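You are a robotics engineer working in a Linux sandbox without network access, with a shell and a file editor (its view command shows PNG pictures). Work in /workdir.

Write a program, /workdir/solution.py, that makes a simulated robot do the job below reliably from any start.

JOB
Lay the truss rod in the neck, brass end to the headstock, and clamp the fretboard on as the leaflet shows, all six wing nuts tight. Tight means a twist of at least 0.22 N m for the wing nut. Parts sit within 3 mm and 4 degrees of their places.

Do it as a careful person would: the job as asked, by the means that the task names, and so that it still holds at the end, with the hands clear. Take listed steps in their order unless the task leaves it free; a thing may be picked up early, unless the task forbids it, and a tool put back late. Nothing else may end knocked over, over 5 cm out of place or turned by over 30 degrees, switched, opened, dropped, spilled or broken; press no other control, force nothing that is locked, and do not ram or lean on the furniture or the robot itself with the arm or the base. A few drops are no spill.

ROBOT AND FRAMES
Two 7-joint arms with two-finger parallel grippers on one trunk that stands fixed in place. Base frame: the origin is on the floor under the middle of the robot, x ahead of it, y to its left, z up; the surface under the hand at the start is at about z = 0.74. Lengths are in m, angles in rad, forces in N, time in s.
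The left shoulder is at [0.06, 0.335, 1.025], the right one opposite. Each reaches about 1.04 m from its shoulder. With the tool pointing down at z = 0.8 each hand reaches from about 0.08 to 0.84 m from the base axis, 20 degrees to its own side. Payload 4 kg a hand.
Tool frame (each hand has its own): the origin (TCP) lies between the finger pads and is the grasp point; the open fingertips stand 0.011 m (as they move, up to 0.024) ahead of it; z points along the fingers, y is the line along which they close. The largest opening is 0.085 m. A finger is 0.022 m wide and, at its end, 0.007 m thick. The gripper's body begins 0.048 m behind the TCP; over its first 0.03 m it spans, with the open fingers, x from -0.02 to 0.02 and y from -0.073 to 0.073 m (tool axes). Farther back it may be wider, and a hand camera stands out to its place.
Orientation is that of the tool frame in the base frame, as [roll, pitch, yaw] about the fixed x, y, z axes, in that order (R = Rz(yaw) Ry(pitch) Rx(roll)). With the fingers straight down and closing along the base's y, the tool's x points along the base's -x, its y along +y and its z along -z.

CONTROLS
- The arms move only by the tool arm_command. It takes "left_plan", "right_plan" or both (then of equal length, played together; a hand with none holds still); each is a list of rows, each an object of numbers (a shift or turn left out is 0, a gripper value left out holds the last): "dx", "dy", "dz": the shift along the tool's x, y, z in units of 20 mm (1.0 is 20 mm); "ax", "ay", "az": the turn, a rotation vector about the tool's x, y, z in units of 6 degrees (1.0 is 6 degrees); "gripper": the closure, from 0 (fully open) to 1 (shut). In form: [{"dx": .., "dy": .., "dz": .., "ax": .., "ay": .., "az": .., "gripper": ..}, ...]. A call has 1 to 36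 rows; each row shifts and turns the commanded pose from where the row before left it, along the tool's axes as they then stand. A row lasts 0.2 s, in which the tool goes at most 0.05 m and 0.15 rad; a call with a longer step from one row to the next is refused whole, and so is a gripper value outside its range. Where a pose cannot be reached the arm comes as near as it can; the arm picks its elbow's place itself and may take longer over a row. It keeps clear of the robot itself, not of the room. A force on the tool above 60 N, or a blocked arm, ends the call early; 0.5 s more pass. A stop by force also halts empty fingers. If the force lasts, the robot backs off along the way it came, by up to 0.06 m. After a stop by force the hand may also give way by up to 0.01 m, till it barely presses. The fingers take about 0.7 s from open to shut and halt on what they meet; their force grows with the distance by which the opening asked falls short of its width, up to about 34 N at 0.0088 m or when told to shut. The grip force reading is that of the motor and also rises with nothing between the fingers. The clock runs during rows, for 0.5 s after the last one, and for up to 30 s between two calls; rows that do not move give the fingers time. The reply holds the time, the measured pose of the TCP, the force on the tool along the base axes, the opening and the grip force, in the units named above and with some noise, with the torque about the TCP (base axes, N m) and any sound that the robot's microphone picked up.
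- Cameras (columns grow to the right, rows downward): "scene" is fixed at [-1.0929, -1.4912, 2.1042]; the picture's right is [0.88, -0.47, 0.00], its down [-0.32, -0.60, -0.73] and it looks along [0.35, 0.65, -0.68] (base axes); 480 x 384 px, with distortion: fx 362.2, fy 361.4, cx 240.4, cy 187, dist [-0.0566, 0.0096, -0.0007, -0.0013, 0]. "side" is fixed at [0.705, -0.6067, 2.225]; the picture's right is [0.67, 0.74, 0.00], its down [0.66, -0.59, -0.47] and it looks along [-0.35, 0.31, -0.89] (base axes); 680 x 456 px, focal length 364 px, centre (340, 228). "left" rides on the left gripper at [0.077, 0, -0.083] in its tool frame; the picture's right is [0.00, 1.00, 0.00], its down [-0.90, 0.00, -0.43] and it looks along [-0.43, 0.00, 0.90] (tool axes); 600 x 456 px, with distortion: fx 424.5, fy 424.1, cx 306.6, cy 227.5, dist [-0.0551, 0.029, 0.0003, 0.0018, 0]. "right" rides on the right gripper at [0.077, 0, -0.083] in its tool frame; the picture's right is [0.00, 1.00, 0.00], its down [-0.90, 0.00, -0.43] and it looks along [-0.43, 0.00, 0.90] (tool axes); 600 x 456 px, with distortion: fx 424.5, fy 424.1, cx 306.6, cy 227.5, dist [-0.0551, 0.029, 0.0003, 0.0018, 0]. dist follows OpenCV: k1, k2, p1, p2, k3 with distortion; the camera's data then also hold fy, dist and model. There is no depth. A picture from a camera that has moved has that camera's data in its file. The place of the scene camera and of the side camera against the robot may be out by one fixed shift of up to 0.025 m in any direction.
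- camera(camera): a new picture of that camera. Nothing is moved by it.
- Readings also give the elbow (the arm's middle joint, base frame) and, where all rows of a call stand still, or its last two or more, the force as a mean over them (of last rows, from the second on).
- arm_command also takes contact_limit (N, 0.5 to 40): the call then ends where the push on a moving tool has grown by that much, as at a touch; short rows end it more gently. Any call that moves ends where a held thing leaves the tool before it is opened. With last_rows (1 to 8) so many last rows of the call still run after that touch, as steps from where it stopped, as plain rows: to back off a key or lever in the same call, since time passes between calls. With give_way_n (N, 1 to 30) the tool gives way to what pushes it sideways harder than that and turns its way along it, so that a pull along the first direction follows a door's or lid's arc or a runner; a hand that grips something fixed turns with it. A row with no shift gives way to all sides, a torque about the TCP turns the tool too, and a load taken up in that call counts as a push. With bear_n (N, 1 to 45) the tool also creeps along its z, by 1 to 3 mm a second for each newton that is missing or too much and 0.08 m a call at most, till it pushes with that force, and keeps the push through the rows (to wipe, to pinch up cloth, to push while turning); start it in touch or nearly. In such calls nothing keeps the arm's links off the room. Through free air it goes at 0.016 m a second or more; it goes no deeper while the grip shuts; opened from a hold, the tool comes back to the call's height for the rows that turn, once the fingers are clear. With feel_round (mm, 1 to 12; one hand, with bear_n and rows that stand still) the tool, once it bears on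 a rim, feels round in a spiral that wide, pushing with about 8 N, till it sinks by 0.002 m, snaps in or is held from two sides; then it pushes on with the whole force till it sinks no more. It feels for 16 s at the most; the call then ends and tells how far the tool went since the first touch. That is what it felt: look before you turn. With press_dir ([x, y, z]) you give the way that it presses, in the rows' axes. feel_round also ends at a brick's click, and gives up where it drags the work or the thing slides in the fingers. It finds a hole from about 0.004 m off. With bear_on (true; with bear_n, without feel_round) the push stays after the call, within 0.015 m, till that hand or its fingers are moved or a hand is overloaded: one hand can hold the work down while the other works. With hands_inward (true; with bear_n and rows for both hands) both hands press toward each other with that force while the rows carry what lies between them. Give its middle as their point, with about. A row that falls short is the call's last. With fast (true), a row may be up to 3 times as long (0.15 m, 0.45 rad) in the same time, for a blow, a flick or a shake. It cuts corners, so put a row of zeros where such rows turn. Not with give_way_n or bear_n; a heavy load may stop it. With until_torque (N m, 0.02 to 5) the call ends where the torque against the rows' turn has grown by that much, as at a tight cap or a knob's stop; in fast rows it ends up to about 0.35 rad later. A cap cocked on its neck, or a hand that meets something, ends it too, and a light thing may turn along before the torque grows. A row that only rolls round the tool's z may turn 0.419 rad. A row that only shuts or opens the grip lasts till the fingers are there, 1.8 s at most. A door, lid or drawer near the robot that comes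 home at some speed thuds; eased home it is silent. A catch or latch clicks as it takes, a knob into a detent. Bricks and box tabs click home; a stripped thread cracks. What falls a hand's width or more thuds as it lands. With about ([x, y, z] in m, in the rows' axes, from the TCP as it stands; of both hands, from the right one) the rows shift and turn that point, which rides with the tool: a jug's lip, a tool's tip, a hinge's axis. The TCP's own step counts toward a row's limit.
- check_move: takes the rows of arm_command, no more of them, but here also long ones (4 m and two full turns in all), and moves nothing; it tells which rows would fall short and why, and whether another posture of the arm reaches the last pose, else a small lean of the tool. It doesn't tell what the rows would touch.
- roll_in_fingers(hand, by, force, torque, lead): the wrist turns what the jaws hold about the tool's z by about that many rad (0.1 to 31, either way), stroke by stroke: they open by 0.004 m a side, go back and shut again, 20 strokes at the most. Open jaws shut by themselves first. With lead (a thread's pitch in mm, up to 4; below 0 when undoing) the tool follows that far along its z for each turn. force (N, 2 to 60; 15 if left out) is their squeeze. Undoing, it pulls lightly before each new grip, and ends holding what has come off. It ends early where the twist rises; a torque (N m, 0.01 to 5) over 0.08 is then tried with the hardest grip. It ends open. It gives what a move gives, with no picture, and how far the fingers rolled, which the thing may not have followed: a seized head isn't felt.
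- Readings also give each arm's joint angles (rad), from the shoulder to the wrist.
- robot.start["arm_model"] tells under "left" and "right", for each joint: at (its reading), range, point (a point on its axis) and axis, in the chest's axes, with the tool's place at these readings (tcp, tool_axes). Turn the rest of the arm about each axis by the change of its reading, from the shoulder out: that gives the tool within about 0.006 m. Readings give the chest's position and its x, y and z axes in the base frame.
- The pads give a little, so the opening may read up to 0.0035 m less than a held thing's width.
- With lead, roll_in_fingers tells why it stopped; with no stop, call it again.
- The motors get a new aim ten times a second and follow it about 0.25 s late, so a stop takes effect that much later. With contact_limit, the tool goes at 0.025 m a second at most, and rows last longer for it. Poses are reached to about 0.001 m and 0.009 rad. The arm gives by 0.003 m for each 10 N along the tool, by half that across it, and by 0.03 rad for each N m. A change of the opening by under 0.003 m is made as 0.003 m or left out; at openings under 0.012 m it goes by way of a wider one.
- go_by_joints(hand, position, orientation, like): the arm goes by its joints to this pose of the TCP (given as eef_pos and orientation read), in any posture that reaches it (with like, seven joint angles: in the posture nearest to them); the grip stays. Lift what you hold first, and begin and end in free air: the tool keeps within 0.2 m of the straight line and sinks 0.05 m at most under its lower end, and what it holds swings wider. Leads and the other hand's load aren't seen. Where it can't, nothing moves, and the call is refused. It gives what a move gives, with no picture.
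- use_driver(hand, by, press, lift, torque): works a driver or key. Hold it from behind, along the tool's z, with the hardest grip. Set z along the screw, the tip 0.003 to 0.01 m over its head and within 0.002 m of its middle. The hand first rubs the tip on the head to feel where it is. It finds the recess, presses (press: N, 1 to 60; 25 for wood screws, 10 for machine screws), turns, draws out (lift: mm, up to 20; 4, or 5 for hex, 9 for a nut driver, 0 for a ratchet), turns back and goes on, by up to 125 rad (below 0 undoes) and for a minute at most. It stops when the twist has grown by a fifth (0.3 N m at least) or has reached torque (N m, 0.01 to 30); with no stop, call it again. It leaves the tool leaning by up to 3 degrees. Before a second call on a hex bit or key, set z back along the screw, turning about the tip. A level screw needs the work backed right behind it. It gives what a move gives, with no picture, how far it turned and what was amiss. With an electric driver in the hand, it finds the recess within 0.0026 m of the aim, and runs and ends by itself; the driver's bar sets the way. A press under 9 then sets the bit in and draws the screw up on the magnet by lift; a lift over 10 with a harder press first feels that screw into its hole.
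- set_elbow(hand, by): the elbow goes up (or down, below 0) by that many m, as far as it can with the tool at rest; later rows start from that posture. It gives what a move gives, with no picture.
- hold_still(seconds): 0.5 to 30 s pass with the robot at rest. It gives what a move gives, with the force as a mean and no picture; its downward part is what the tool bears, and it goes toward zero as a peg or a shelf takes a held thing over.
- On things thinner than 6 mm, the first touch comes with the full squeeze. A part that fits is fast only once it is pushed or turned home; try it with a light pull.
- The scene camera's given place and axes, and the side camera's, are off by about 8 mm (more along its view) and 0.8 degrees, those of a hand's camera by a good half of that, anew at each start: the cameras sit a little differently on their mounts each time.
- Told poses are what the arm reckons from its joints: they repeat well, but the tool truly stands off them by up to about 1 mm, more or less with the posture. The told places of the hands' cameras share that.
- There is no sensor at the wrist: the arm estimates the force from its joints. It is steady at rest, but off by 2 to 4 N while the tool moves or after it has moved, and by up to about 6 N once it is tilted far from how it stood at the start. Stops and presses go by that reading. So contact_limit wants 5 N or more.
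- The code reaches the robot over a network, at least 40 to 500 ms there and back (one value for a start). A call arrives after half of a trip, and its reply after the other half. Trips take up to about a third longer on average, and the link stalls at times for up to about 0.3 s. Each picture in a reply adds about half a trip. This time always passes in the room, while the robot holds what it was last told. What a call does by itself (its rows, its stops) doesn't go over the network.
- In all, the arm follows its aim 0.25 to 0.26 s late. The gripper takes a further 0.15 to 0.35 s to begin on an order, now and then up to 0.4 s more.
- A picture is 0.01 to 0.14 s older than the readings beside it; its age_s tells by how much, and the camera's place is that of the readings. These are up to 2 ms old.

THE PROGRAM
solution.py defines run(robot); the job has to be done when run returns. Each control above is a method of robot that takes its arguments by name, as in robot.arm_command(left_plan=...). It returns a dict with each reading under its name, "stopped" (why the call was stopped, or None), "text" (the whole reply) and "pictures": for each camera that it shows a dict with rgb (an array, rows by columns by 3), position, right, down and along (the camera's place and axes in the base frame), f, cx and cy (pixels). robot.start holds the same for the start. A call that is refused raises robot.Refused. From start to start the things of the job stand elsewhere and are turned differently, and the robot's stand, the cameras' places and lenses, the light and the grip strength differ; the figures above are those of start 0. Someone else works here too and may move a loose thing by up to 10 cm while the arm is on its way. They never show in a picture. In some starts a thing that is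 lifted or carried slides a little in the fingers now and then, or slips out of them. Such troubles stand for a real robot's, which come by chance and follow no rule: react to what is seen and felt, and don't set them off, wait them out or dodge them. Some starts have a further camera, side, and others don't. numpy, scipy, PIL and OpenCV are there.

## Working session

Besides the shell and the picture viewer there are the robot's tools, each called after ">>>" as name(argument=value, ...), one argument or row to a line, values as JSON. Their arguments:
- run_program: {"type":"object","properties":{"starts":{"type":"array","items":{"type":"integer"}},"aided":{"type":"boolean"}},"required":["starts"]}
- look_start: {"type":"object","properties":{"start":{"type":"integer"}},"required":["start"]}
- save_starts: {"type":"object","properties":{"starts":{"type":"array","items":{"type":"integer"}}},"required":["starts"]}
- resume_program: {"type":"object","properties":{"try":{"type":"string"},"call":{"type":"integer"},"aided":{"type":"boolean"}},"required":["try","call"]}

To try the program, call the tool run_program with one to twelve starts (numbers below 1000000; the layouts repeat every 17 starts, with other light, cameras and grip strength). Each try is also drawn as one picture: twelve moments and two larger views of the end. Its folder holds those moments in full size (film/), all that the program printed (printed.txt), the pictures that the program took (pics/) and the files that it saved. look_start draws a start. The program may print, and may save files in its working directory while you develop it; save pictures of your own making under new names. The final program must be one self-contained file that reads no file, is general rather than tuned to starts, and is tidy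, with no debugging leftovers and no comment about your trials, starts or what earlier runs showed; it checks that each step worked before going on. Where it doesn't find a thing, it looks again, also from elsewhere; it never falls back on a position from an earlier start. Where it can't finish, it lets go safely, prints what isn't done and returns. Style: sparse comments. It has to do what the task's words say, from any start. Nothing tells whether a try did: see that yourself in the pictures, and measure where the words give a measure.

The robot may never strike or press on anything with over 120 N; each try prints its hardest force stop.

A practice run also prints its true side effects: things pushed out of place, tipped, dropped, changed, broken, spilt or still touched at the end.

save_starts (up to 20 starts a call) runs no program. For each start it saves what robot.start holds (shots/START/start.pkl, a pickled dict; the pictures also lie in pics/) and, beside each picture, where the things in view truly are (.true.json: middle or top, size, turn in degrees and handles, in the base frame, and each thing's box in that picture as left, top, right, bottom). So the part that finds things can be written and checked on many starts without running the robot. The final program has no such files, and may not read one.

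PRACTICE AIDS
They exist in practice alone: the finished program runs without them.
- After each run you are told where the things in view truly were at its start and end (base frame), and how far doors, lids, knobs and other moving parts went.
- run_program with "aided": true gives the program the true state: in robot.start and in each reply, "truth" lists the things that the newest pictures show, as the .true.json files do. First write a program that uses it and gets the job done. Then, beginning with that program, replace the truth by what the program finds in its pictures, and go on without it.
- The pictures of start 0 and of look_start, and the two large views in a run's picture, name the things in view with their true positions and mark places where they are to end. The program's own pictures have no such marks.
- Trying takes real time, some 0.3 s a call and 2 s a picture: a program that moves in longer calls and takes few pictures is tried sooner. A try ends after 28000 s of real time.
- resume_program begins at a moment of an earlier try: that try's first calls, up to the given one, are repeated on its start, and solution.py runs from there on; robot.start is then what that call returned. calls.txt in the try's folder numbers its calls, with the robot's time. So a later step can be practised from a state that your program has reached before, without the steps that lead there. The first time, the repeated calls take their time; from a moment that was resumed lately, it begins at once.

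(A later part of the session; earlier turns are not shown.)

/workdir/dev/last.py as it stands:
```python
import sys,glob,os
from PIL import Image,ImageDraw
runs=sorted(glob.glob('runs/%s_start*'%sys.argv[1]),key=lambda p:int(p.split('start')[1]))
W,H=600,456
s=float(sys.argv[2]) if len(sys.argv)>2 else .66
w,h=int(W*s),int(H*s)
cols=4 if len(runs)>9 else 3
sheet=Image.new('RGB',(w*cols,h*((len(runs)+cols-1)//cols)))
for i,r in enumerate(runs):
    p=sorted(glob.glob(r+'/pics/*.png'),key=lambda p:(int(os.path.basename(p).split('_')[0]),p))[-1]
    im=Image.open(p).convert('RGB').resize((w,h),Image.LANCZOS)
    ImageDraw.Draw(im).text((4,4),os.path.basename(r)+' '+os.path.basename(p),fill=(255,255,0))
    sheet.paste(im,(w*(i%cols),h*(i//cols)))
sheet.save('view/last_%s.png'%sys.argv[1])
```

>>> run_program(
  starts=[169,170,171,172,173,174,175,176,177,178,179,180],
)

```text
start 169: the program ran to its end; ended at 2660 s after 1174 calls; force stops 0; side effects: none; picture: runs/089_start169/film.png
truly, at the start (base frame, m): blue truss rod middle [0.751, 0.33, 0.745], turned -90.0 degrees; slotted rosewood fretboard middle [0.679, 0.296, 0.76], turned -92.0 degrees; long maple caul middle [0.678, -0.252, 0.752], turned -89.0 degrees; brass locating pin middle [0.6, -0.292, 0.766], turned -90.0 degrees; brass locating pin middle [0.6, -0.348, 0.766], turned -90.0 degrees; red clamp bar middle [0.751, -0.054, 0.746], turned -1.0 degrees; red clamp bar middle [0.744, -0.223, 0.746], turned 4.0 degrees; red clamp bar middle [0.878, -0.202, 0.746], turned -86.0 degrees; wing nut middle [0.57, -0.458, 0.748], turned -24.0 degrees; wing nut middle [0.404, -0.128, 0.748], turned 46.0 degrees; wing nut middle [0.805, -0.193, 0.748], turned -107.0 degrees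; wing nut middle [0.788, -0.334, 0.748], turned 95.0 degrees; wing nut middle [0.304, -0.241, 0.748], turned -29.0 degrees; wing nut middle [0.846, -0.325, 0.748], turned -168.0 degrees; wing nut board middle [0.552, -0.32, 0.75], turned -90.0 degrees; neck clamping jig middle [0.557, 0.14, 0.79], turned -90.0 degrees
truly, at the end (base frame, m): blue truss rod middle [0.557, 0.064, 0.783], turned -90.0 degrees; slotted rosewood fretboard middle [0.557, 0.054, 0.791], turned -90.0 degrees; long maple caul middle [0.558, 0.055, 0.806], turned -90.0 degrees; red clamp bar middle [0.558, -0.095, 0.824], turned -90.0 degrees; red clamp bar middle [0.557, 0.055, 0.824], turned -91.0 degrees; red clamp bar middle [0.557, 0.204, 0.824], turned -90.0 degrees; wing nut middle [0.604, 0.205, 0.84], turned 38.0 degrees; wing nut middle [0.51, -0.095, 0.84], turned 134.0 degrees; wing nut middle [0.604, -0.095, 0.84], turned 77.0 degrees; wing nut middle [0.604, 0.055, 0.84], turned 19.0 degrees; wing nut middle [0.51, 0.055, 0.84], turned 74.0 degrees; wing nut middle [0.51, 0.205, 0.84], turned 90.0 degrees; short tone bar middle [0.432, -0.658, 0.747], turned 2.0 degrees; long tone bar middle [0.442, -0.702, 0.747], turned -1.0 degrees; black speed knob middle [0.429, 0.761, 0.747], turned -90.0 degrees; red-marked cross brace middle [0.497, -0.748, 0.747], turned 0.0 degrees
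Setback: the pin slipped out of the fingers.
Setback: the wing nut is not where it was.
Setback: the wing nut slipped out of the fingers.
Done.

start 170: the program ran to its end; ended at 2396 s after 1105 calls; force stops 0; side effects: none; picture: runs/089_start170/film.png
truly, at the start (base frame, m): blue truss rod middle [0.773, 0.376, 0.745], turned -89.0 degrees; slotted rosewood fretboard middle [0.697, 0.354, 0.76], turned -86.0 degrees; long maple caul middle [0.689, -0.137, 0.752], turned -92.0 degrees; brass locating pin middle [0.604, -0.231, 0.766], turned -88.0 degrees; brass locating pin middle [0.606, -0.287, 0.766], turned -88.0 degrees; red clamp bar middle [0.758, 0.031, 0.746], turned -8.0 degrees; red clamp bar middle [0.759, -0.156, 0.746], turned 0.0 degrees; red clamp bar middle [0.879, -0.212, 0.746], turned 5.0 degrees; wing nut middle [0.433, -0.005, 0.748], turned -54.0 degrees; wing nut middle [0.694, -0.403, 0.748], turned 45.0 degrees; wing nut middle [0.761, -0.27, 0.748], turned 4.0 degrees; wing nut middle [0.545, -0.194, 0.757], turned -39.0 degrees; wing nut middle [0.774, -0.331, 0.748], turned 120.0 degrees; wing nut board middle [0.557, -0.261, 0.75], turned -88.0 degrees; neck clamping jig middle [0.557, 0.19, 0.79], turned -90.0 degrees; short brace middle [0.567, -0.564, 0.745], turned 0.0 degrees
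truly, at the end (base frame, m): blue truss rod middle [0.557, 0.114, 0.783], turned -90.0 degrees; slotted rosewood fretboard middle [0.556, 0.105, 0.791], turned -90.0 degrees; long maple caul middle [0.556, 0.105, 0.806], turned -90.0 degrees; red clamp bar middle [0.556, -0.046, 0.824], turned -90.0 degrees; red clamp bar middle [0.556, 0.105, 0.824], turned -89.0 degrees; red clamp bar middle [0.557, 0.255, 0.824], turned -90.0 degrees; wing nut middle [0.51, -0.045, 0.84], turned -55.0 degrees; wing nut middle [0.604, 0.255, 0.84], turned 36.0 degrees; wing nut middle [0.604, 0.105, 0.84], turned 47.0 degrees; wing nut middle [0.51, 0.105, 0.84], turned 77.0 degrees; wing nut middle [0.604, -0.045, 0.84], turned 77.0 degrees; wing nut middle [0.51, 0.255, 0.84], turned 84.0 degrees; short tone bar middle [0.432, -0.608, 0.747], turned 2.0 degrees; long tone bar middle [0.442, -0.652, 0.747], turned -1.0 degrees; red-marked cross brace middle [0.497, -0.698, 0.747], turned 0.0 degrees; black speed knob middle [0.429, 0.811, 0.747], turned -90.0 degrees
Setback: the wing nut slipped out of the fingers.
Done.

start 171: the program ran to its end; ended at 2632 s after 1102 calls; force stops 0; side effects: none; picture: runs/089_start171/film.png
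truly, at the start (base frame, m): blue truss rod middle [0.75, 0.328, 0.745], turned -89.0 degrees; slotted rosewood fretboard middle [0.679, 0.37, 0.76], turned -89.0 degrees; long maple caul middle [0.682, -0.139, 0.752], turned -91.0 degrees; brass locating pin middle [0.58, -0.225, 0.766], turned -86.0 degrees; brass locating pin middle [0.584, -0.281, 0.766], turned -86.0 degrees; red clamp bar middle [0.757, 0.01, 0.746], turned 0.0 degrees; red clamp bar middle [0.773, -0.174, 0.746], turned 179.0 degrees; red clamp bar middle [0.78, -0.378, 0.746], turned 164.0 degrees; wing nut middle [0.587, -0.413, 0.748], turned -131.0 degrees; wing nut middle [0.387, -0.269, 0.748], turned 166.0 degrees; wing nut middle [0.38, -0.386, 0.748], turned -76.0 degrees; wing nut middle [0.516, -0.24, 0.757], turned 133.0 degrees; wing nut middle [0.747, -0.063, 0.75], turned 80.0 degrees; wing nut middle [0.919, -0.142, 0.748], turned -78.0 degrees; neck clamping jig middle [0.557, 0.19, 0.79], turned -90.0 degrees; wing nut board middle [0.534, -0.256, 0.75], turned -86.0 degrees
truly, at the end (base frame, m): blue truss rod middle [0.557, 0.114, 0.783], turned -90.0 degrees; slotted rosewood fretboard middle [0.557, 0.105, 0.791], turned -90.0 degrees; long maple caul middle [0.557, 0.105, 0.806], turned -90.0 degrees; red clamp bar middle [0.556, -0.045, 0.824], turned 90.0 degrees; red clamp bar middle [0.556, 0.105, 0.824], turned 91.0 degrees; red clamp bar middle [0.556, 0.254, 0.824], turned 90.0 degrees; wing nut middle [0.604, 0.255, 0.84], turned 42.0 degrees; wing nut middle [0.51, 0.105, 0.84], turned 68.0 degrees; wing nut middle [0.51, 0.255, 0.84], turned 93.0 degrees; wing nut middle [0.51, -0.045, 0.84], turned 120.0 degrees; wing nut middle [0.604, -0.045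, 0.84], turned 70.0 degrees; wing nut middle [0.604, 0.105, 0.84], turned 47.0 degrees; short tone bar middle [0.432, -0.608, 0.747], turned 2.0 degrees; long tone bar middle [0.442, -0.652, 0.747], turned -1.0 degrees; short brace middle [0.567, -0.564, 0.745], turned 0.0 degrees; red-marked cross brace middle [0.497, -0.698, 0.747], turned 0.0 degrees
Setback: the wing nut is not where it was.
Done.

start 172: the program ran to its end; ended at 2254 s after 1072 calls; force stops 0; side effects: none; picture: runs/089_start172/film.png
truly, at the start (base frame, m): blue truss rod middle [0.767, 0.288, 0.745], turned -88.0 degrees; slotted rosewood fretboard middle [0.69, 0.287, 0.76], turned -95.0 degrees; long maple caul middle [0.674, -0.21, 0.752], turned -92.0 degrees; brass locating pin middle [0.6, -0.292, 0.766], turned -90.0 degrees; brass locating pin middle [0.6, -0.348, 0.766], turned -90.0 degrees; red clamp bar middle [0.748, -0.031, 0.746], turned 7.0 degrees; red clamp bar middle [0.9, -0.296, 0.746], turned -169.0 degrees; red clamp bar middle [0.817, -0.347, 0.746], turned -26.0 degrees; wing nut middle [0.502, -0.462, 0.748], turned 50.0 degrees; wing nut middle [0.416, -0.381, 0.748], turned 71.0 degrees; wing nut middle [0.753, -0.461, 0.748], turned 152.0 degrees; wing nut middle [0.743, -0.194, 0.748], turned 116.0 degrees; wing nut middle [0.369, -0.216, 0.748], turned -84.0 degrees; wing nut middle [0.666, -0.502, 0.748], turned -155.0 degrees; neck clamping jig middle [0.557, 0.14, 0.79], turned -90.0 degrees; fretboard rest middle [0.69, 0.287, 0.748], turned -95.0 degrees
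truly, at the end (base frame, m): slotted rosewood fretboard middle [0.557, 0.054, 0.791], turned -90.0 degrees; long maple caul middle [0.557, 0.055, 0.806], turned -90.0 degrees; red clamp bar middle [0.557, -0.095, 0.824], turned 90.0 degrees; red clamp bar middle [0.556, 0.205, 0.824], turned -89.0 degrees; red clamp bar middle [0.557, 0.054, 0.824], turned -90.0 degrees; wing nut middle [0.604, 0.055, 0.84], turned 27.0 degrees; wing nut middle [0.51, 0.055, 0.84], turned 55.0 degrees; wing nut middle [0.51, 0.205, 0.84], turned -117.0 degrees; wing nut middle [0.604, -0.095, 0.84], turned 65.0 degrees; wing nut middle [0.51, -0.095, 0.84], turned -55.0 degrees; wing nut middle [0.604, 0.205, 0.84], turned 17.0 degrees; short tone bar middle [0.432, -0.658, 0.747], turned 2.0 degrees; long tone bar middle [0.442, -0.702, 0.747], turned -1.0 degrees; red-marked cross brace middle [0.497, -0.748, 0.747], turned 0.0 degrees; black speed knob middle [0.429, 0.761, 0.747], turned -90.0 degrees; black speed knob middle [0.367, 0.773, 0.747], turned -90.0 degrees
Done.

start 173: the program ran to its end; ended at 2209 s after 1076 calls; force stops 0; side effects: none; picture: runs/089_start173/film.png
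truly, at the start (base frame, m): blue truss rod middle [0.753, 0.327, 0.745], turned -90.0 degrees; slotted rosewood fretboard middle [0.679, 0.334, 0.76], turned -88.0 degrees; long maple caul middle [0.667, -0.153, 0.752], turned -91.0 degrees; brass locating pin middle [0.563, -0.274, 0.766], turned -82.0 degrees; brass locating pin middle [0.571, -0.329, 0.766], turned -82.0 degrees; red clamp bar middle [0.756, 0.029, 0.746], turned 0.0 degrees; red clamp bar middle [0.727, -0.183, 0.746], turned -4.0 degrees; red clamp bar middle [0.818, -0.298, 0.746], turned 138.0 degrees; wing nut middle [0.389, -0.119, 0.748], turned -82.0 degrees; wing nut middle [0.501, -0.237, 0.757], turned -87.0 degrees; wing nut middle [0.38, -0.385, 0.748], turned 40.0 degrees; wing nut middle [0.837, -0.185, 0.748], turned -112.0 degrees; wing nut middle [0.514, -0.364, 0.757], turned 114.0 degrees; wing nut middle [0.787, -0.19, 0.748], turned 105.0 degrees; wing nut board middle [0.52, -0.308, 0.75], turned -82.0 degrees; neck clamping jig middle [0.557, 0.19, 0.79], turned -90.0 degrees
truly, at the end (base frame, m): blue truss rod middle [0.557, 0.115, 0.783], turned -90.0 degrees; slotted rosewood fretboard middle [0.556, 0.105, 0.791], turned -90.0 degrees; long maple caul middle [0.556, 0.104, 0.806], turned -90.0 degrees; red clamp bar middle [0.557, -0.044, 0.824], turned 90.0 degrees; red clamp bar middle [0.557, 0.105, 0.824], turned -90.0 degrees; red clamp bar middle [0.557, 0.255, 0.824], turned 90.0 degrees; wing nut middle [0.509, -0.044, 0.84], turned -46.0 degrees; wing nut middle [0.603, -0.045, 0.84], turned 84.0 degrees; wing nut middle [0.604, 0.255, 0.84], turned 39.0 degrees; wing nut middle [0.604, 0.105, 0.84], turned 41.0 degrees; wing nut middle [0.51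, 0.256, 0.84], turned 68.0 degrees; wing nut middle [0.51, 0.106, 0.84], turned 64.0 degrees; short tone bar middle [0.432, -0.608, 0.747], turned 2.0 degrees; long tone bar middle [0.442, -0.652, 0.747], turned -1.0 degrees; short brace middle [0.567, -0.564, 0.745], turned 0.0 degrees; red-marked cross brace middle [0.497, -0.698, 0.747], turned 0.0 degrees
Done.

start 174: the program ran to its end; ended at 2502 s after 1065 calls; force stops 0; side effects: none; picture: runs/089_start174/film.png
truly, at the start (base frame, m): blue truss rod middle [0.746, 0.335, 0.745], turned -92.0 degrees; slotted rosewood fretboard middle [0.679, 0.375, 0.76], turned -91.0 degrees; long maple caul middle [0.674, -0.138, 0.752], turned -89.0 degrees; brass locating pin middle [0.6, -0.242, 0.766], turned -90.0 degrees; brass locating pin middle [0.6, -0.298, 0.766], turned -90.0 degrees; red clamp bar middle [0.757, 0.033, 0.746], turned -178.0 degrees; red clamp bar middle [0.892, -0.201, 0.746], turned -130.0 degrees; red clamp bar middle [0.889, -0.343, 0.746], turned -117.0 degrees; wing nut middle [0.597, -0.445, 0.748], turned -92.0 degrees; wing nut middle [0.532, -0.235, 0.757], turned 3.0 degrees; wing nut middle [0.398, -0.244, 0.748], turned -75.0 degrees; wing nut middle [0.464, -0.416, 0.748], turned 0.0 degrees; wing nut middle [0.738, -0.12, 0.748], turned 106.0 degrees; wing nut middle [0.759, -0.193, 0.748], turned 56.0 degrees; neck clamping jig middle [0.557, 0.19, 0.79], turned -90.0 degrees; wing nut board middle [0.552, -0.27, 0.75], turned -90.0 degrees
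truly, at the end (base frame, m): blue truss rod middle [0.557, 0.114, 0.783], turned -90.0 degrees; slotted rosewood fretboard middle [0.557, 0.105, 0.791], turned -90.0 degrees; long maple caul middle [0.557, 0.105, 0.806], turned -90.0 degrees; red clamp bar middle [0.557, -0.044, 0.824], turned -90.0 degrees; red clamp bar middle [0.558, 0.105, 0.824], turned -90.0 degrees; red clamp bar middle [0.556, 0.256, 0.824], turned -90.0 degrees; wing nut middle [0.604, 0.255, 0.84], turned 41.0 degrees; wing nut middle [0.51, -0.045, 0.84], turned 125.0 degrees; wing nut middle [0.51, 0.105, 0.84], turned -103.0 degrees; wing nut middle [0.51, 0.255, 0.84], turned 101.0 degrees; wing nut middle [0.604, -0.045, 0.84], turned -101.0 degrees; wing nut middle [0.604, 0.105, 0.84], turned 39.0 degrees; short tone bar middle [0.432, -0.608, 0.747], turned 2.0 degrees; long tone bar middle [0.442, -0.652, 0.747], turned -1.0 degrees; red-marked cross brace middle [0.497, -0.698, 0.747], turned 0.0 degrees; short brace middle [0.587, -0.608, 0.745], turned 3.0 degrees
Setback: the clamp bar is not where it was.
Done.

start 175: the program ran to its end; ended at 2170 s after 1035 calls; force stops 0; side effects: none; picture: runs/089_start175/film.png
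truly, at the start (base frame, m): blue truss rod middle [0.772, 0.327, 0.745], turned -90.0 degrees; slotted rosewood fretboard middle [0.685, 0.388, 0.76], turned -90.0 degrees; long maple caul middle [0.684, -0.15, 0.752], turned -90.0 degrees; brass locating pin middle [0.591, -0.225, 0.766], turned -89.0 degrees; brass locating pin middle [0.592, -0.281, 0.766], turned -89.0 degrees; red clamp bar middle [0.741, 0.006, 0.746], turned -3.0 degrees; red clamp bar middle [0.813, -0.14, 0.746], turned 91.0 degrees; red clamp bar middle [0.888, -0.305, 0.746], turned 143.0 degrees; wing nut middle [0.396, -0.246, 0.748], turned -1.0 degrees; wing nut middle [0.387, -0.072, 0.748], turned 78.0 degrees; wing nut middle [0.764, -0.22, 0.748], turned -138.0 degrees; wing nut middle [0.569, -0.417, 0.748], turned -123.0 degrees; wing nut middle [0.75, -0.298, 0.748], turned -122.0 degrees; neck clamping jig middle [0.557, 0.19, 0.79], turned -90.0 degrees; wing nut board middle [0.544, -0.254, 0.75], turned -89.0 degrees; fretboard rest middle [0.685, 0.388, 0.748], turned -90.0 degrees
truly, at the end (base frame, m): blue truss rod middle [0.557, 0.114, 0.783], turned -90.0 degrees; slotted rosewood fretboard middle [0.557, 0.106, 0.791], turned -90.0 degrees; long maple caul middle [0.557, 0.106, 0.806], turned -90.0 degrees; red clamp bar middle [0.557, -0.045, 0.824], turned -90.0 degrees; red clamp bar middle [0.557, 0.106, 0.824], turned 90.0 degrees; red clamp bar middle [0.558, 0.255, 0.824], turned 90.0 degrees; wing nut middle [0.604, 0.105, 0.84], turned 23.0 degrees; wing nut middle [0.509, -0.045, 0.84], turned 119.0 degrees; wing nut middle [0.51, 0.105, 0.84], turned -121.0 degrees; wing nut middle [0.603, -0.045, 0.84], turned -100.0 degrees; wing nut middle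 [0.604, 0.255, 0.84], turned 58.0 degrees; wing nut middle [0.51, 0.255, 0.84], turned 87.0 degrees; short tone bar middle [0.432, -0.608, 0.747], turned 2.0 degrees; long tone bar middle [0.442, -0.652, 0.747], turned -1.0 degrees; red-marked cross brace middle [0.497, -0.698, 0.747], turned 0.0 degrees; black speed knob middle [0.429, 0.811, 0.747], turned -90.0 degrees
Setback: the wing nut is not where it was.
Done.

start 176: the program ran to its end; ended at 2158 s after 950 calls; force stops 0; side effects: none; picture: runs/089_start176/film.png
truly, at the start (base frame, m): blue truss rod middle [0.76, 0.308, 0.745], turned -93.0 degrees; slotted rosewood fretboard middle [0.683, 0.377, 0.76], turned -87.0 degrees; long maple caul middle [0.67, -0.136, 0.752], turned -90.0 degrees; brass locating pin middle [0.596, -0.236, 0.766], turned -88.0 degrees; brass locating pin middle [0.599, -0.292, 0.766], turned -88.0 degrees; red clamp bar middle [0.754, 0.013, 0.746], turned 8.0 degrees; red clamp bar middle [0.738, -0.172, 0.746], turned -6.0 degrees; red clamp bar middle [0.839, -0.245, 0.746], turned -168.0 degrees; wing nut middle [0.388, -0.08, 0.748], turned -91.0 degrees; wing nut middle [0.776, -0.285, 0.748], turned 43.0 degrees; wing nut middle [0.568, -0.398, 0.748], turned 3.0 degrees; wing nut middle [0.498, -0.395, 0.748], turned 9.0 degrees; wing nut middle [0.355, -0.154, 0.748], turned 99.0 degrees; wing nut middle [0.345, -0.22, 0.748], turned 32.0 degrees; neck clamping jig middle [0.557, 0.19, 0.79], turned -90.0 degrees; wing nut board middle [0.549, -0.266, 0.75], turned -88.0 degrees
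truly, at the end (base frame, m): blue truss rod middle [0.557, 0.114, 0.783], turned -90.0 degrees; slotted rosewood fretboard middle [0.556, 0.105, 0.791], turned -90.0 degrees; long maple caul middle [0.557, 0.106, 0.806], turned -90.0 degrees; red clamp bar middle [0.557, -0.045, 0.824], turned 89.0 degrees; red clamp bar middle [0.556, 0.105, 0.824], turned -91.0 degrees; red clamp bar middle [0.557, 0.256, 0.824], turned -90.0 degrees; wing nut middle [0.509, -0.045, 0.84], turned 119.0 degrees; wing nut middle [0.603, 0.105, 0.84], turned 52.0 degrees; wing nut middle [0.604, 0.255, 0.84], turned 59.0 degrees; wing nut middle [0.51, 0.255, 0.84], turned 74.0 degrees; wing nut middle [0.603, -0.045, 0.84], turned 99.0 degrees; wing nut middle [0.509, 0.105, 0.84], turned 63.0 degrees; short tone bar middle [0.432, -0.608, 0.747], turned 2.0 degrees; long tone bar middle [0.442, -0.652, 0.747], turned -1.0 degrees; short brace middle [0.567, -0.564, 0.745], turned 0.0 degrees; red-marked cross brace middle [0.497, -0.698, 0.747], turned 0.0 degrees
Done.

start 177: the program ran to its end; ended at 2184 s after 1015 calls; force stops 0; side effects: none; picture: runs/089_start177/film.png
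truly, at the start (base frame, m): blue truss rod middle [0.74, 0.205, 0.745], turned -91.0 degrees; slotted rosewood fretboard middle [0.681, 0.29, 0.76], turned -90.0 degrees; long maple caul middle [0.686, -0.235, 0.752], turned -88.0 degrees; brass locating pin middle [0.6, -0.342, 0.766], turned -90.0 degrees; brass locating pin middle [0.6, -0.398, 0.766], turned -90.0 degrees; red clamp bar middle [0.754, -0.118, 0.746], turned -3.0 degrees; red clamp bar middle [0.839, -0.243, 0.746], turned -89.0 degrees; red clamp bar middle [0.503, -0.522, 0.746], turned -88.0 degrees; wing nut middle [0.674, -0.524, 0.748], turned -59.0 degrees; wing nut middle [0.783, -0.369, 0.748], turned 70.0 degrees; wing nut middle [0.791, -0.303, 0.748], turned 160.0 degrees; wing nut middle [0.91, -0.29, 0.748], turned -156.0 degrees; neck clamping jig middle [0.557, 0.09, 0.79], turned -90.0 degrees; wing nut board middle [0.552, -0.37, 0.75], turned -90.0 degrees; fretboard rest middle [0.681, 0.29, 0.748], turned -90.0 degrees; leaflet middle [0.888, 0.008, 0.873], turned -89.0 degrees
truly, at the end (base frame, m): blue truss rod middle [0.557, 0.014, 0.783], turned -90.0 degrees; slotted rosewood fretboard middle [0.557, 0.005, 0.791], turned -90.0 degrees; long maple caul middle [0.557, 0.006, 0.806], turned -90.0 degrees; red clamp bar middle [0.557, -0.145, 0.824], turned -90.0 degrees; red clamp bar middle [0.557, 0.005, 0.824], turned -89.0 degrees; red clamp bar middle [0.557, 0.155, 0.824], turned -89.0 degrees; wing nut middle [0.51, 0.005, 0.84], turned -115.0 degrees; wing nut middle [0.509, -0.145, 0.84], turned -73.0 degrees; wing nut middle [0.604, 0.155, 0.84], turned -151.0 degrees; wing nut middle [0.604, 0.005, 0.84], turned -174.0 degrees; wing nut middle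 [0.603, -0.145, 0.84], turned -120.0 degrees; wing nut middle [0.51, 0.155, 0.84], turned -118.0 degrees; black speed knob middle [0.429, 0.711, 0.747], turned -90.0 degrees; short tone bar middle [0.432, -0.708, 0.747], turned 2.0 degrees; black speed knob middle [0.367, 0.723, 0.747], turned -90.0 degrees; long tone bar middle [0.442, -0.752, 0.747], turned -1.0 degrees
Done.

start 178: the program ran to its end; ended at 2395 s after 1103 calls; force stops 0; side effects: none; picture: runs/089_start178/film.png
truly, at the start (base frame, m): blue truss rod middle [0.749, 0.447, 0.745], turned -92.0 degrees; slotted rosewood fretboard middle [0.678, 0.454, 0.76], turned -89.0 degrees; long maple caul middle [0.676, -0.084, 0.752], turned -87.0 degrees; brass locating pin middle [0.592, -0.127, 0.766], turned -88.0 degrees; brass locating pin middle [0.594, -0.182, 0.766], turned -88.0 degrees; red clamp bar middle [0.752, 0.149, 0.746], turned 8.0 degrees; red clamp bar middle [0.878, -0.162, 0.746], turned 103.0 degrees; red clamp bar middle [0.9, -0.238, 0.746], turned 103.0 degrees; wing nut middle [0.809, -0.071, 0.748], turned 148.0 degrees; wing nut middle [0.308, -0.003, 0.748], turned -99.0 degrees; wing nut middle [0.358, 0.126, 0.748], turned -31.0 degrees; wing nut middle [0.47, -0.25, 0.748], turned 13.0 degrees; wing nut middle [0.6, -0.3, 0.748], turned -133.0 degrees; wing nut middle [0.75, -0.221, 0.748], turned 65.0 degrees; wing nut board middle [0.545, -0.156, 0.75], turned -88.0 degrees; neck clamping jig middle [0.557, 0.29, 0.79], turned -90.0 degrees
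truly, at the end (base frame, m): blue truss rod middle [0.557, 0.214, 0.783], turned -90.0 degrees; slotted rosewood fretboard middle [0.556, 0.205, 0.791], turned -90.0 degrees; long maple caul middle [0.556, 0.205, 0.806], turned -90.0 degrees; red clamp bar middle [0.557, 0.056, 0.824], turned 90.0 degrees; red clamp bar middle [0.556, 0.206, 0.824], turned 90.0 degrees; red clamp bar middle [0.557, 0.356, 0.824], turned -90.0 degrees; wing nut middle [0.604, 0.055, 0.84], turned 22.0 degrees; wing nut middle [0.51, 0.205, 0.84], turned 88.0 degrees; wing nut middle [0.51, 0.055, 0.84], turned 71.0 degrees; wing nut middle [0.51, 0.355, 0.84], turned -71.0 degrees; wing nut middle [0.604, 0.355, 0.84], turned -123.0 degrees; wing nut middle [0.604, 0.205, 0.84], turned -140.0 degrees; long tone bar middle [0.442, -0.552, 0.747], turned -1.0 degrees; short tone bar middle [0.432, -0.508, 0.747], turned 2.0 degrees; red-marked cross brace middle [0.497, -0.598, 0.747], turned 0.0 degrees; short brace middle [0.587, -0.508, 0.745], turned 3.0 degrees
Setback: the fretboard slipped out of the fingers.
Done.

start 179: the program ran to its end; ended at 2694 s after 1336 calls; force stops 0; side effects: none; picture: runs/089_start179/film.png
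truly, at the start (base frame, m): blue truss rod middle [0.752, 0.134, 0.745], turned -88.0 degrees; slotted rosewood fretboard middle [0.683, 0.141, 0.76], turned -92.0 degrees; long maple caul middle [0.685, -0.334, 0.752], turned -90.0 degrees; brass locating pin middle [0.6, -0.442, 0.766], turned -90.0 degrees; brass locating pin middle [0.6, -0.498, 0.766], turned -90.0 degrees; red clamp bar middle [0.751, -0.197, 0.746], turned 1.0 degrees; red clamp bar middle [0.769, -0.392, 0.746], turned 9.0 degrees; red clamp bar middle [0.918, -0.472, 0.746], turned 164.0 degrees; wing nut middle [0.722, -0.615, 0.748], turned 27.0 degrees; wing nut middle [0.487, -0.375, 0.75], turned -177.0 degrees; wing nut middle [0.571, -0.481, 0.757], turned -62.0 degrees; wing nut middle [0.557, -0.596, 0.748], turned 17.0 degrees; wing nut middle [0.851, -0.572, 0.748], turned 87.0 degrees; wing nut middle [0.445, -0.602, 0.748], turned 69.0 degrees; wing nut board middle [0.552, -0.47, 0.75], turned -90.0 degrees; short brace middle [0.567, -0.764, 0.745], turned 0.0 degrees
truly, at the end (base frame, m): blue truss rod middle [0.557, -0.086, 0.783], turned -90.0 degrees; slotted rosewood fretboard middle [0.557, -0.096, 0.791], turned -90.0 degrees; long maple caul middle [0.556, -0.095, 0.806], turned -90.0 degrees; brass locating pin middle [0.569, 0.1, 0.792], turned -30.0 degrees; red clamp bar middle [0.557, -0.245, 0.824], turned -90.0 degrees; red clamp bar middle [0.557, -0.095, 0.824], turned 90.0 degrees; red clamp bar middle [0.557, 0.056, 0.824], turned 90.0 degrees; wing nut middle [0.604, -0.095, 0.84], turned 79.0 degrees; wing nut middle [0.51, -0.245, 0.84], turned 113.0 degrees; wing nut middle [0.604, 0.055, 0.84], turned 27.0 degrees; wing nut middle [0.604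, -0.245, 0.84], turned 61.0 degrees; wing nut middle [0.51, 0.055, 0.84], turned 98.0 degrees; hardware board middle [0.562, 0.635, 0.75], turned -90.0 degrees; wing nut board middle [0.554, -0.463, 0.75], turned -87.0 degrees; short brace middle [0.567, -0.764, 0.745], turned 0.0 degrees; short tone bar middle [0.432, -0.808, 0.747], turned 2.0 degrees
Setback: the wing nut slipped out of the fingers.
Setback: the wing nut slipped out of the fingers.
Setback: the jaws closed to 8 mm on the wing nut.
Setback: the wing nut can't be taken where it lies.
Setback: the wing nut can't be taken where it lies.
Setback: the wing nut can't be taken where it lies.
Setback: the wing nut slipped out of the fingers.
Done.

start 180: the program ran to its end; ended at 2069 s after 1011 calls; force stops 0; side effects: none; picture: runs/089_start180/film.png
truly, at the start (base frame, m): blue truss rod middle [0.761, 0.236, 0.745], turned -89.0 degrees; slotted rosewood fretboard middle [0.69, 0.275, 0.76], turned -86.0 degrees; long maple caul middle [0.668, -0.257, 0.752], turned -91.0 degrees; brass locating pin middle [0.582, -0.336, 0.766], turned -87.0 degrees; brass locating pin middle [0.584, -0.392, 0.766], turned -87.0 degrees; red clamp bar middle [0.754, -0.082, 0.746], turned -3.0 degrees; red clamp bar middle [0.919, -0.335, 0.746], turned -35.0 degrees; red clamp bar middle [0.548, -0.504, 0.746], turned 78.0 degrees; wing nut middle [0.797, -0.289, 0.748], turned -64.0 degrees; wing nut middle [0.738, -0.237, 0.748], turned 134.0 degrees; wing nut middle [0.734, -0.329, 0.748], turned -72.0 degrees; wing nut board middle [0.535, -0.367, 0.75], turned -87.0 degrees; neck clamping jig middle [0.557, 0.09, 0.79], turned -90.0 degrees; fretboard rest middle [0.69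, 0.275, 0.748], turned -86.0 degrees; leaflet middle [0.894, -0.012, 0.873], turned -89.0 degrees; short brace middle [0.567, -0.664, 0.745], turned 0.0 degrees
truly, at the end (base frame, m): blue truss rod middle [0.557, 0.014, 0.783], turned -90.0 degrees; slotted rosewood fretboard middle [0.557, 0.005, 0.791], turned -90.0 degrees; long maple caul middle [0.557, 0.004, 0.806], turned -90.0 degrees; red clamp bar middle [0.557, -0.145, 0.824], turned -90.0 degrees; red clamp bar middle [0.556, 0.005, 0.824], turned -90.0 degrees; red clamp bar middle [0.557, 0.155, 0.824], turned 90.0 degrees; wing nut middle [0.51, -0.145, 0.84], turned 108.0 degrees; wing nut middle [0.51, 0.005, 0.84], turned -125.0 degrees; wing nut middle [0.51, 0.155, 0.84], turned -116.0 degrees; wing nut middle [0.604, 0.005, 0.84], turned -146.0 degrees; wing nut middle [0.604, -0.145, 0.84], turned 49.0 degrees; wing nut middle [0.604, 0.155, 0.84], turned -147.0 degrees; short tone bar middle [0.432, -0.708, 0.747], turned 2.0 degrees; short brace middle [0.567, -0.664, 0.745], turned 0.0 degrees; long tone bar middle [0.442, -0.752, 0.747], turned -1.0 degrees; short brace middle [0.587, -0.708, 0.745], turned 3.0 degrees
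Done.
```

```bash
cd /workdir && python3 dev/last.py 089; cd dev && python3 audit.py 089; ls ../runs/089_start179 ../runs/089_start179/film
```

```text
089_start170 matched, unmoved, median mm: (71, 48, 0.0)
089_start174 matched, unmoved, median mm: (73, 49, 0.0)
089_start176 matched, unmoved, median mm: (77, 50, 0.0)
089_start179 matched, unmoved, median mm: (79, 47, 0.0)
089_start180 matched, unmoved, median mm: (64, 44, 0.0)
12 tries, 5 doubtful
../runs/089_start179:
calls.txt
film
film.png
pics
printed.txt
solution.py

../runs/089_start179/film:
00_0s.png
01_69s.png
02_127s.png
03_243s.png
04_465s.png
05_644s.png
06_884s.png
07_1097s.png
08_1516s.png
09_2085s.png
10_2320s.png
11_2694s.png
```

View /workdir/runs/089_start179/film.png

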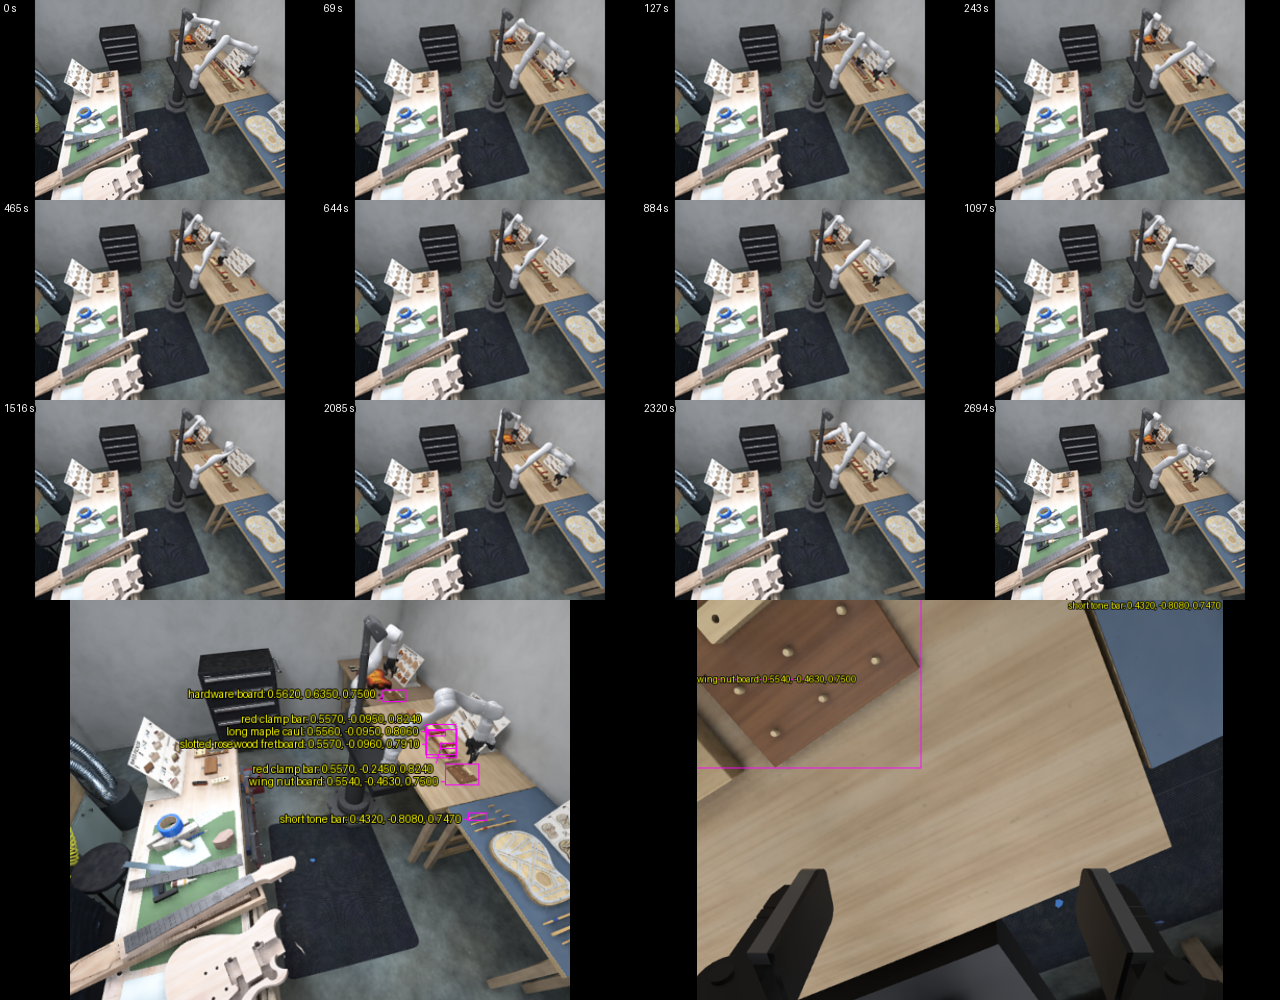

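View /workdir/view/last_089.png

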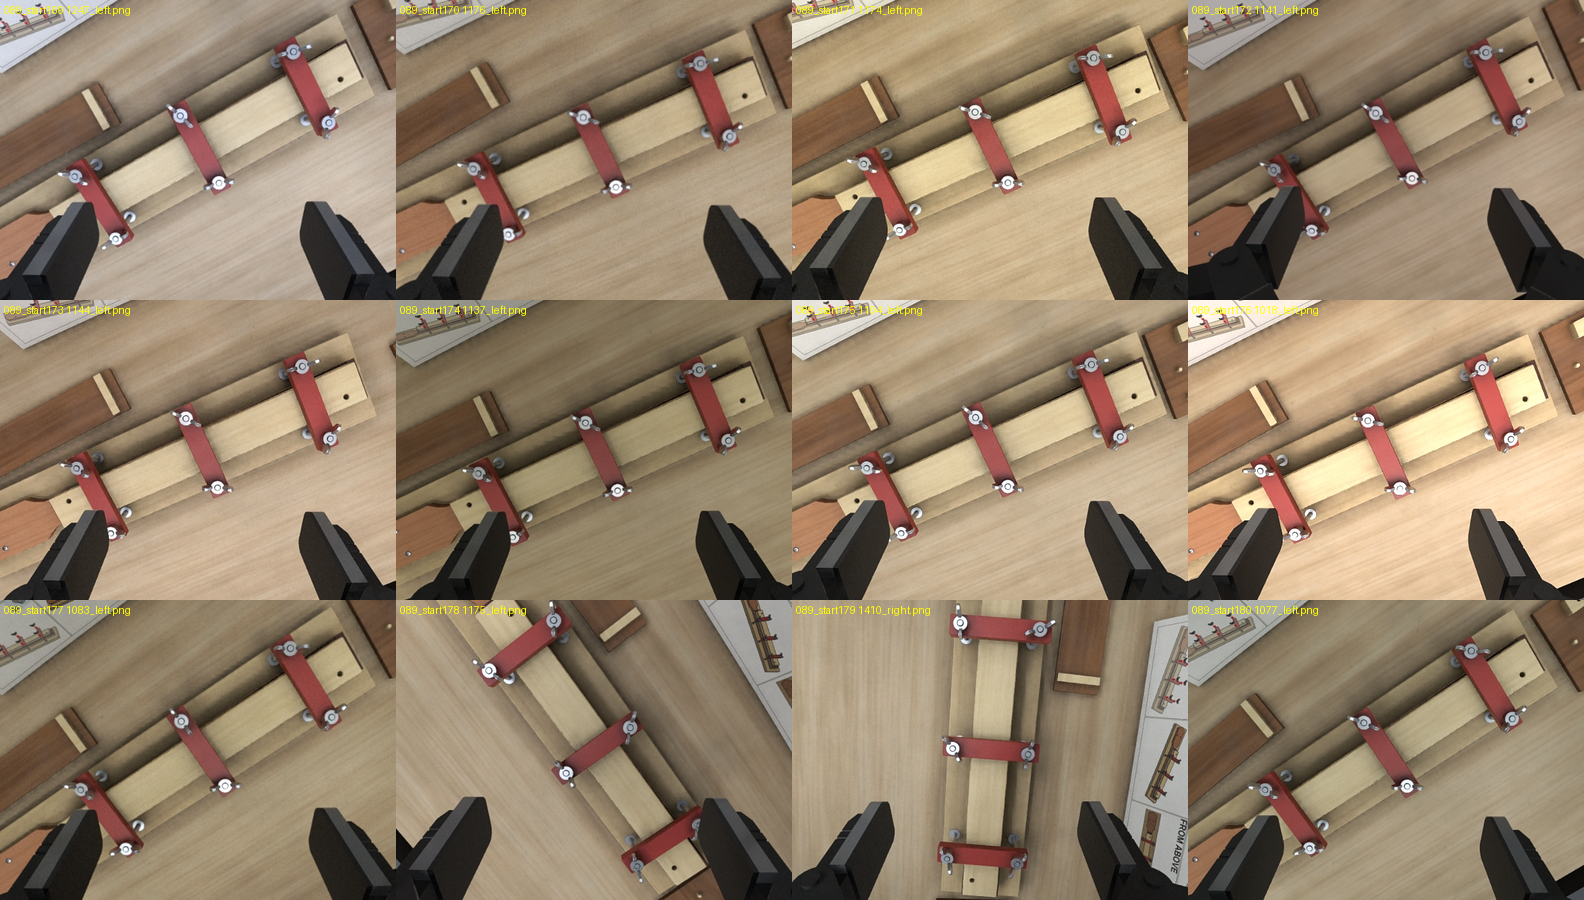

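View /workdir/view/audit.png

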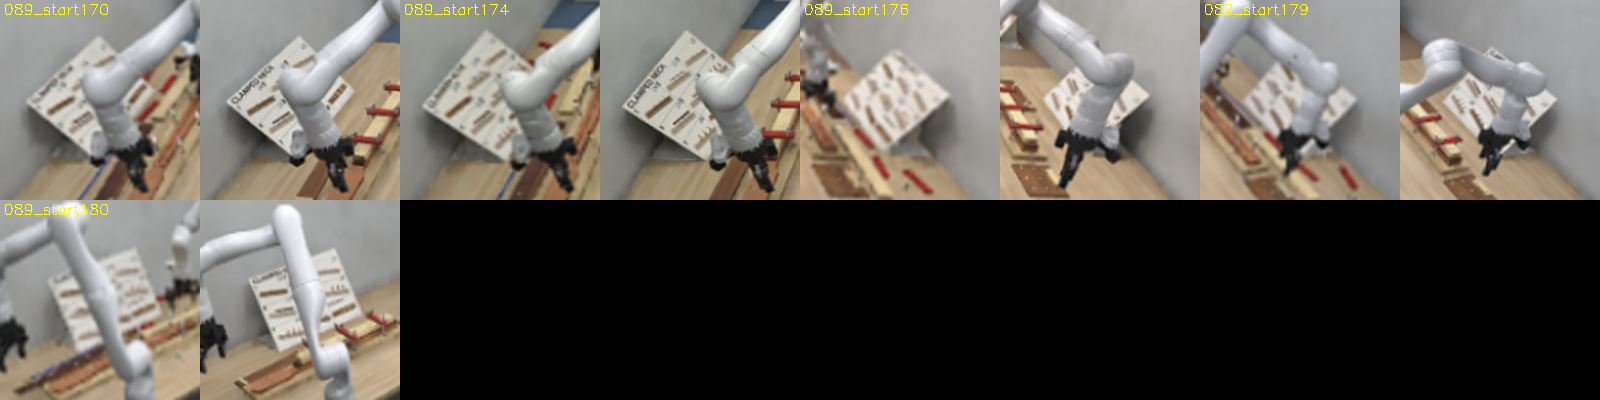

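```bash
cd /workdir && cat > dev/t130.py <<'E'
import cv2, glob, json, os, sys, numpy as np
# for each try: the last picture before the fretboard covers the rod in which much blue is seen on the jig
run = sys.argv[1]
fs = sorted(glob.glob(f'runs/{run}/pics/*.png'), key=lambda f: int(os.path.basename(f).split('_')[0]))
fs = [f for f in fs if 'scene' not in f and 'side' not in f][int(sys.argv[2]):int(sys.argv[3])]
tiles = []
for f in fs:
    im = cv2.resize(cv2.imread(f), (320, 243), interpolation=cv2.INTER_AREA)
    cv2.putText(im, os.path.basename(f), (2, 12), 0, 0.45, (0, 255, 255), 1)
    tiles.append(im)
while len(tiles) % 5: tiles.append(tiles[0] * 0)
cv2.imwrite('view/s130.png', np.vstack([np.hstack(tiles[i:i + 5]) for i in range(0, len(tiles), 5)]))
E
python3 dev/t130.py 089_start172 18 43; grep -c . runs/089_start172/calls.txt; cat runs/089_start179/printed.txt
```

```text
1072
Setback: the wing nut slipped out of the fingers.
Setback: the wing nut slipped out of the fingers.
Setback: the jaws closed to 8 mm on the wing nut.
Setback: the wing nut can't be taken where it lies.
Setback: the wing nut can't be taken where it lies.
Setback: the wing nut can't be taken where it lies.
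Setback: the wing nut slipped out of the fingers.
Done.
```

View /workdir/view/s130.png

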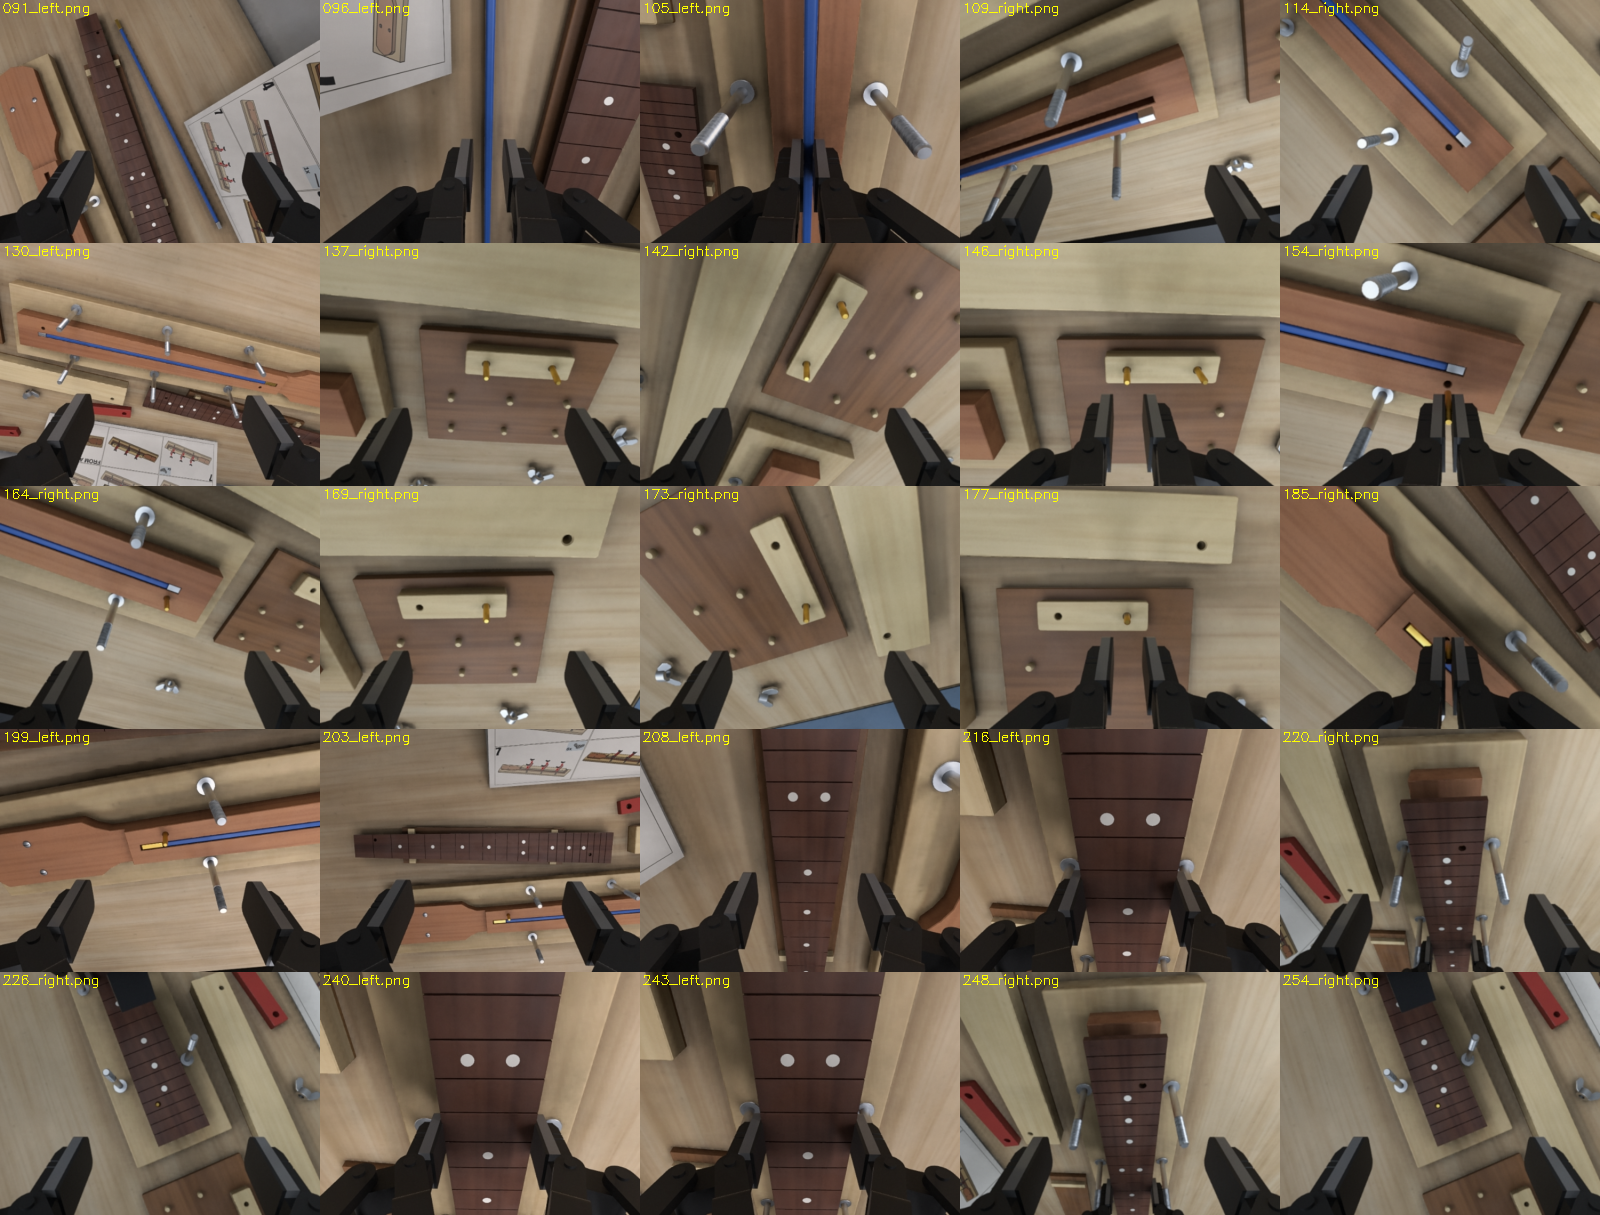

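```bash
cd /workdir && tail -25 runs/089_start179/calls.txt | cut -c1-260; grep -n "left the tool\|bear_n\": 8\|bear_n=8\|thud" runs/089_start179/calls.txt | cut -c1-220 | head -20
```

```text
1312 2654.2 s arm_command
1313 2654.6 s check_move
1314 2657.3 s arm_command
1315 2659.2 s arm_command
1316 2661.2 s arm_command
1317 2663.2 s arm_command
1318 2664.1 s arm_command
1319 2665.0 s arm_command
1320 2666.7 s arm_command
1321 2667.7 s arm_command
1322 2667.9 s check_move
1323 2671.8 s arm_command
1324 2673.8 s arm_command
1325 2676.0 s arm_command
1326 2677.9 s arm_command
1327 2678.8 s arm_command
1328 2679.7 s arm_command
1329 2681.4 s arm_command
1330 2682.4 s arm_command
1331 2682.7 s check_move
1332 2685.2 s arm_command
1333 2686.4 s hold_still
1334 2686.6 s camera
1335 2689.1 s check_move
1336 2694.0 s arm_command
```

```bash
cd /workdir && cmp solution.py runs/089_start179/solution.py && echo same; for d in runs/089_start*; do echo $d $(grep -c "slipped" $d/printed.txt) $(grep -c "not where" $d/printed.txt) $(tail -1 $d/printed.txt); done
```

```text
same
runs/089_start169 2 1 Done.
runs/089_start170 1 0 Done.
runs/089_start171 0 1 Done.
runs/089_start172 0 0 Done.
runs/089_start173 0 0 Done.
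runs/089_start174 0 1 Done.
runs/089_start175 0 1 Done.
runs/089_start176 0 0 Done.
runs/089_start177 0 0 Done.
runs/089_start178 1 0 Done.
runs/089_start179 3 0 Done.
runs/089_start180 0 0 Done.
```

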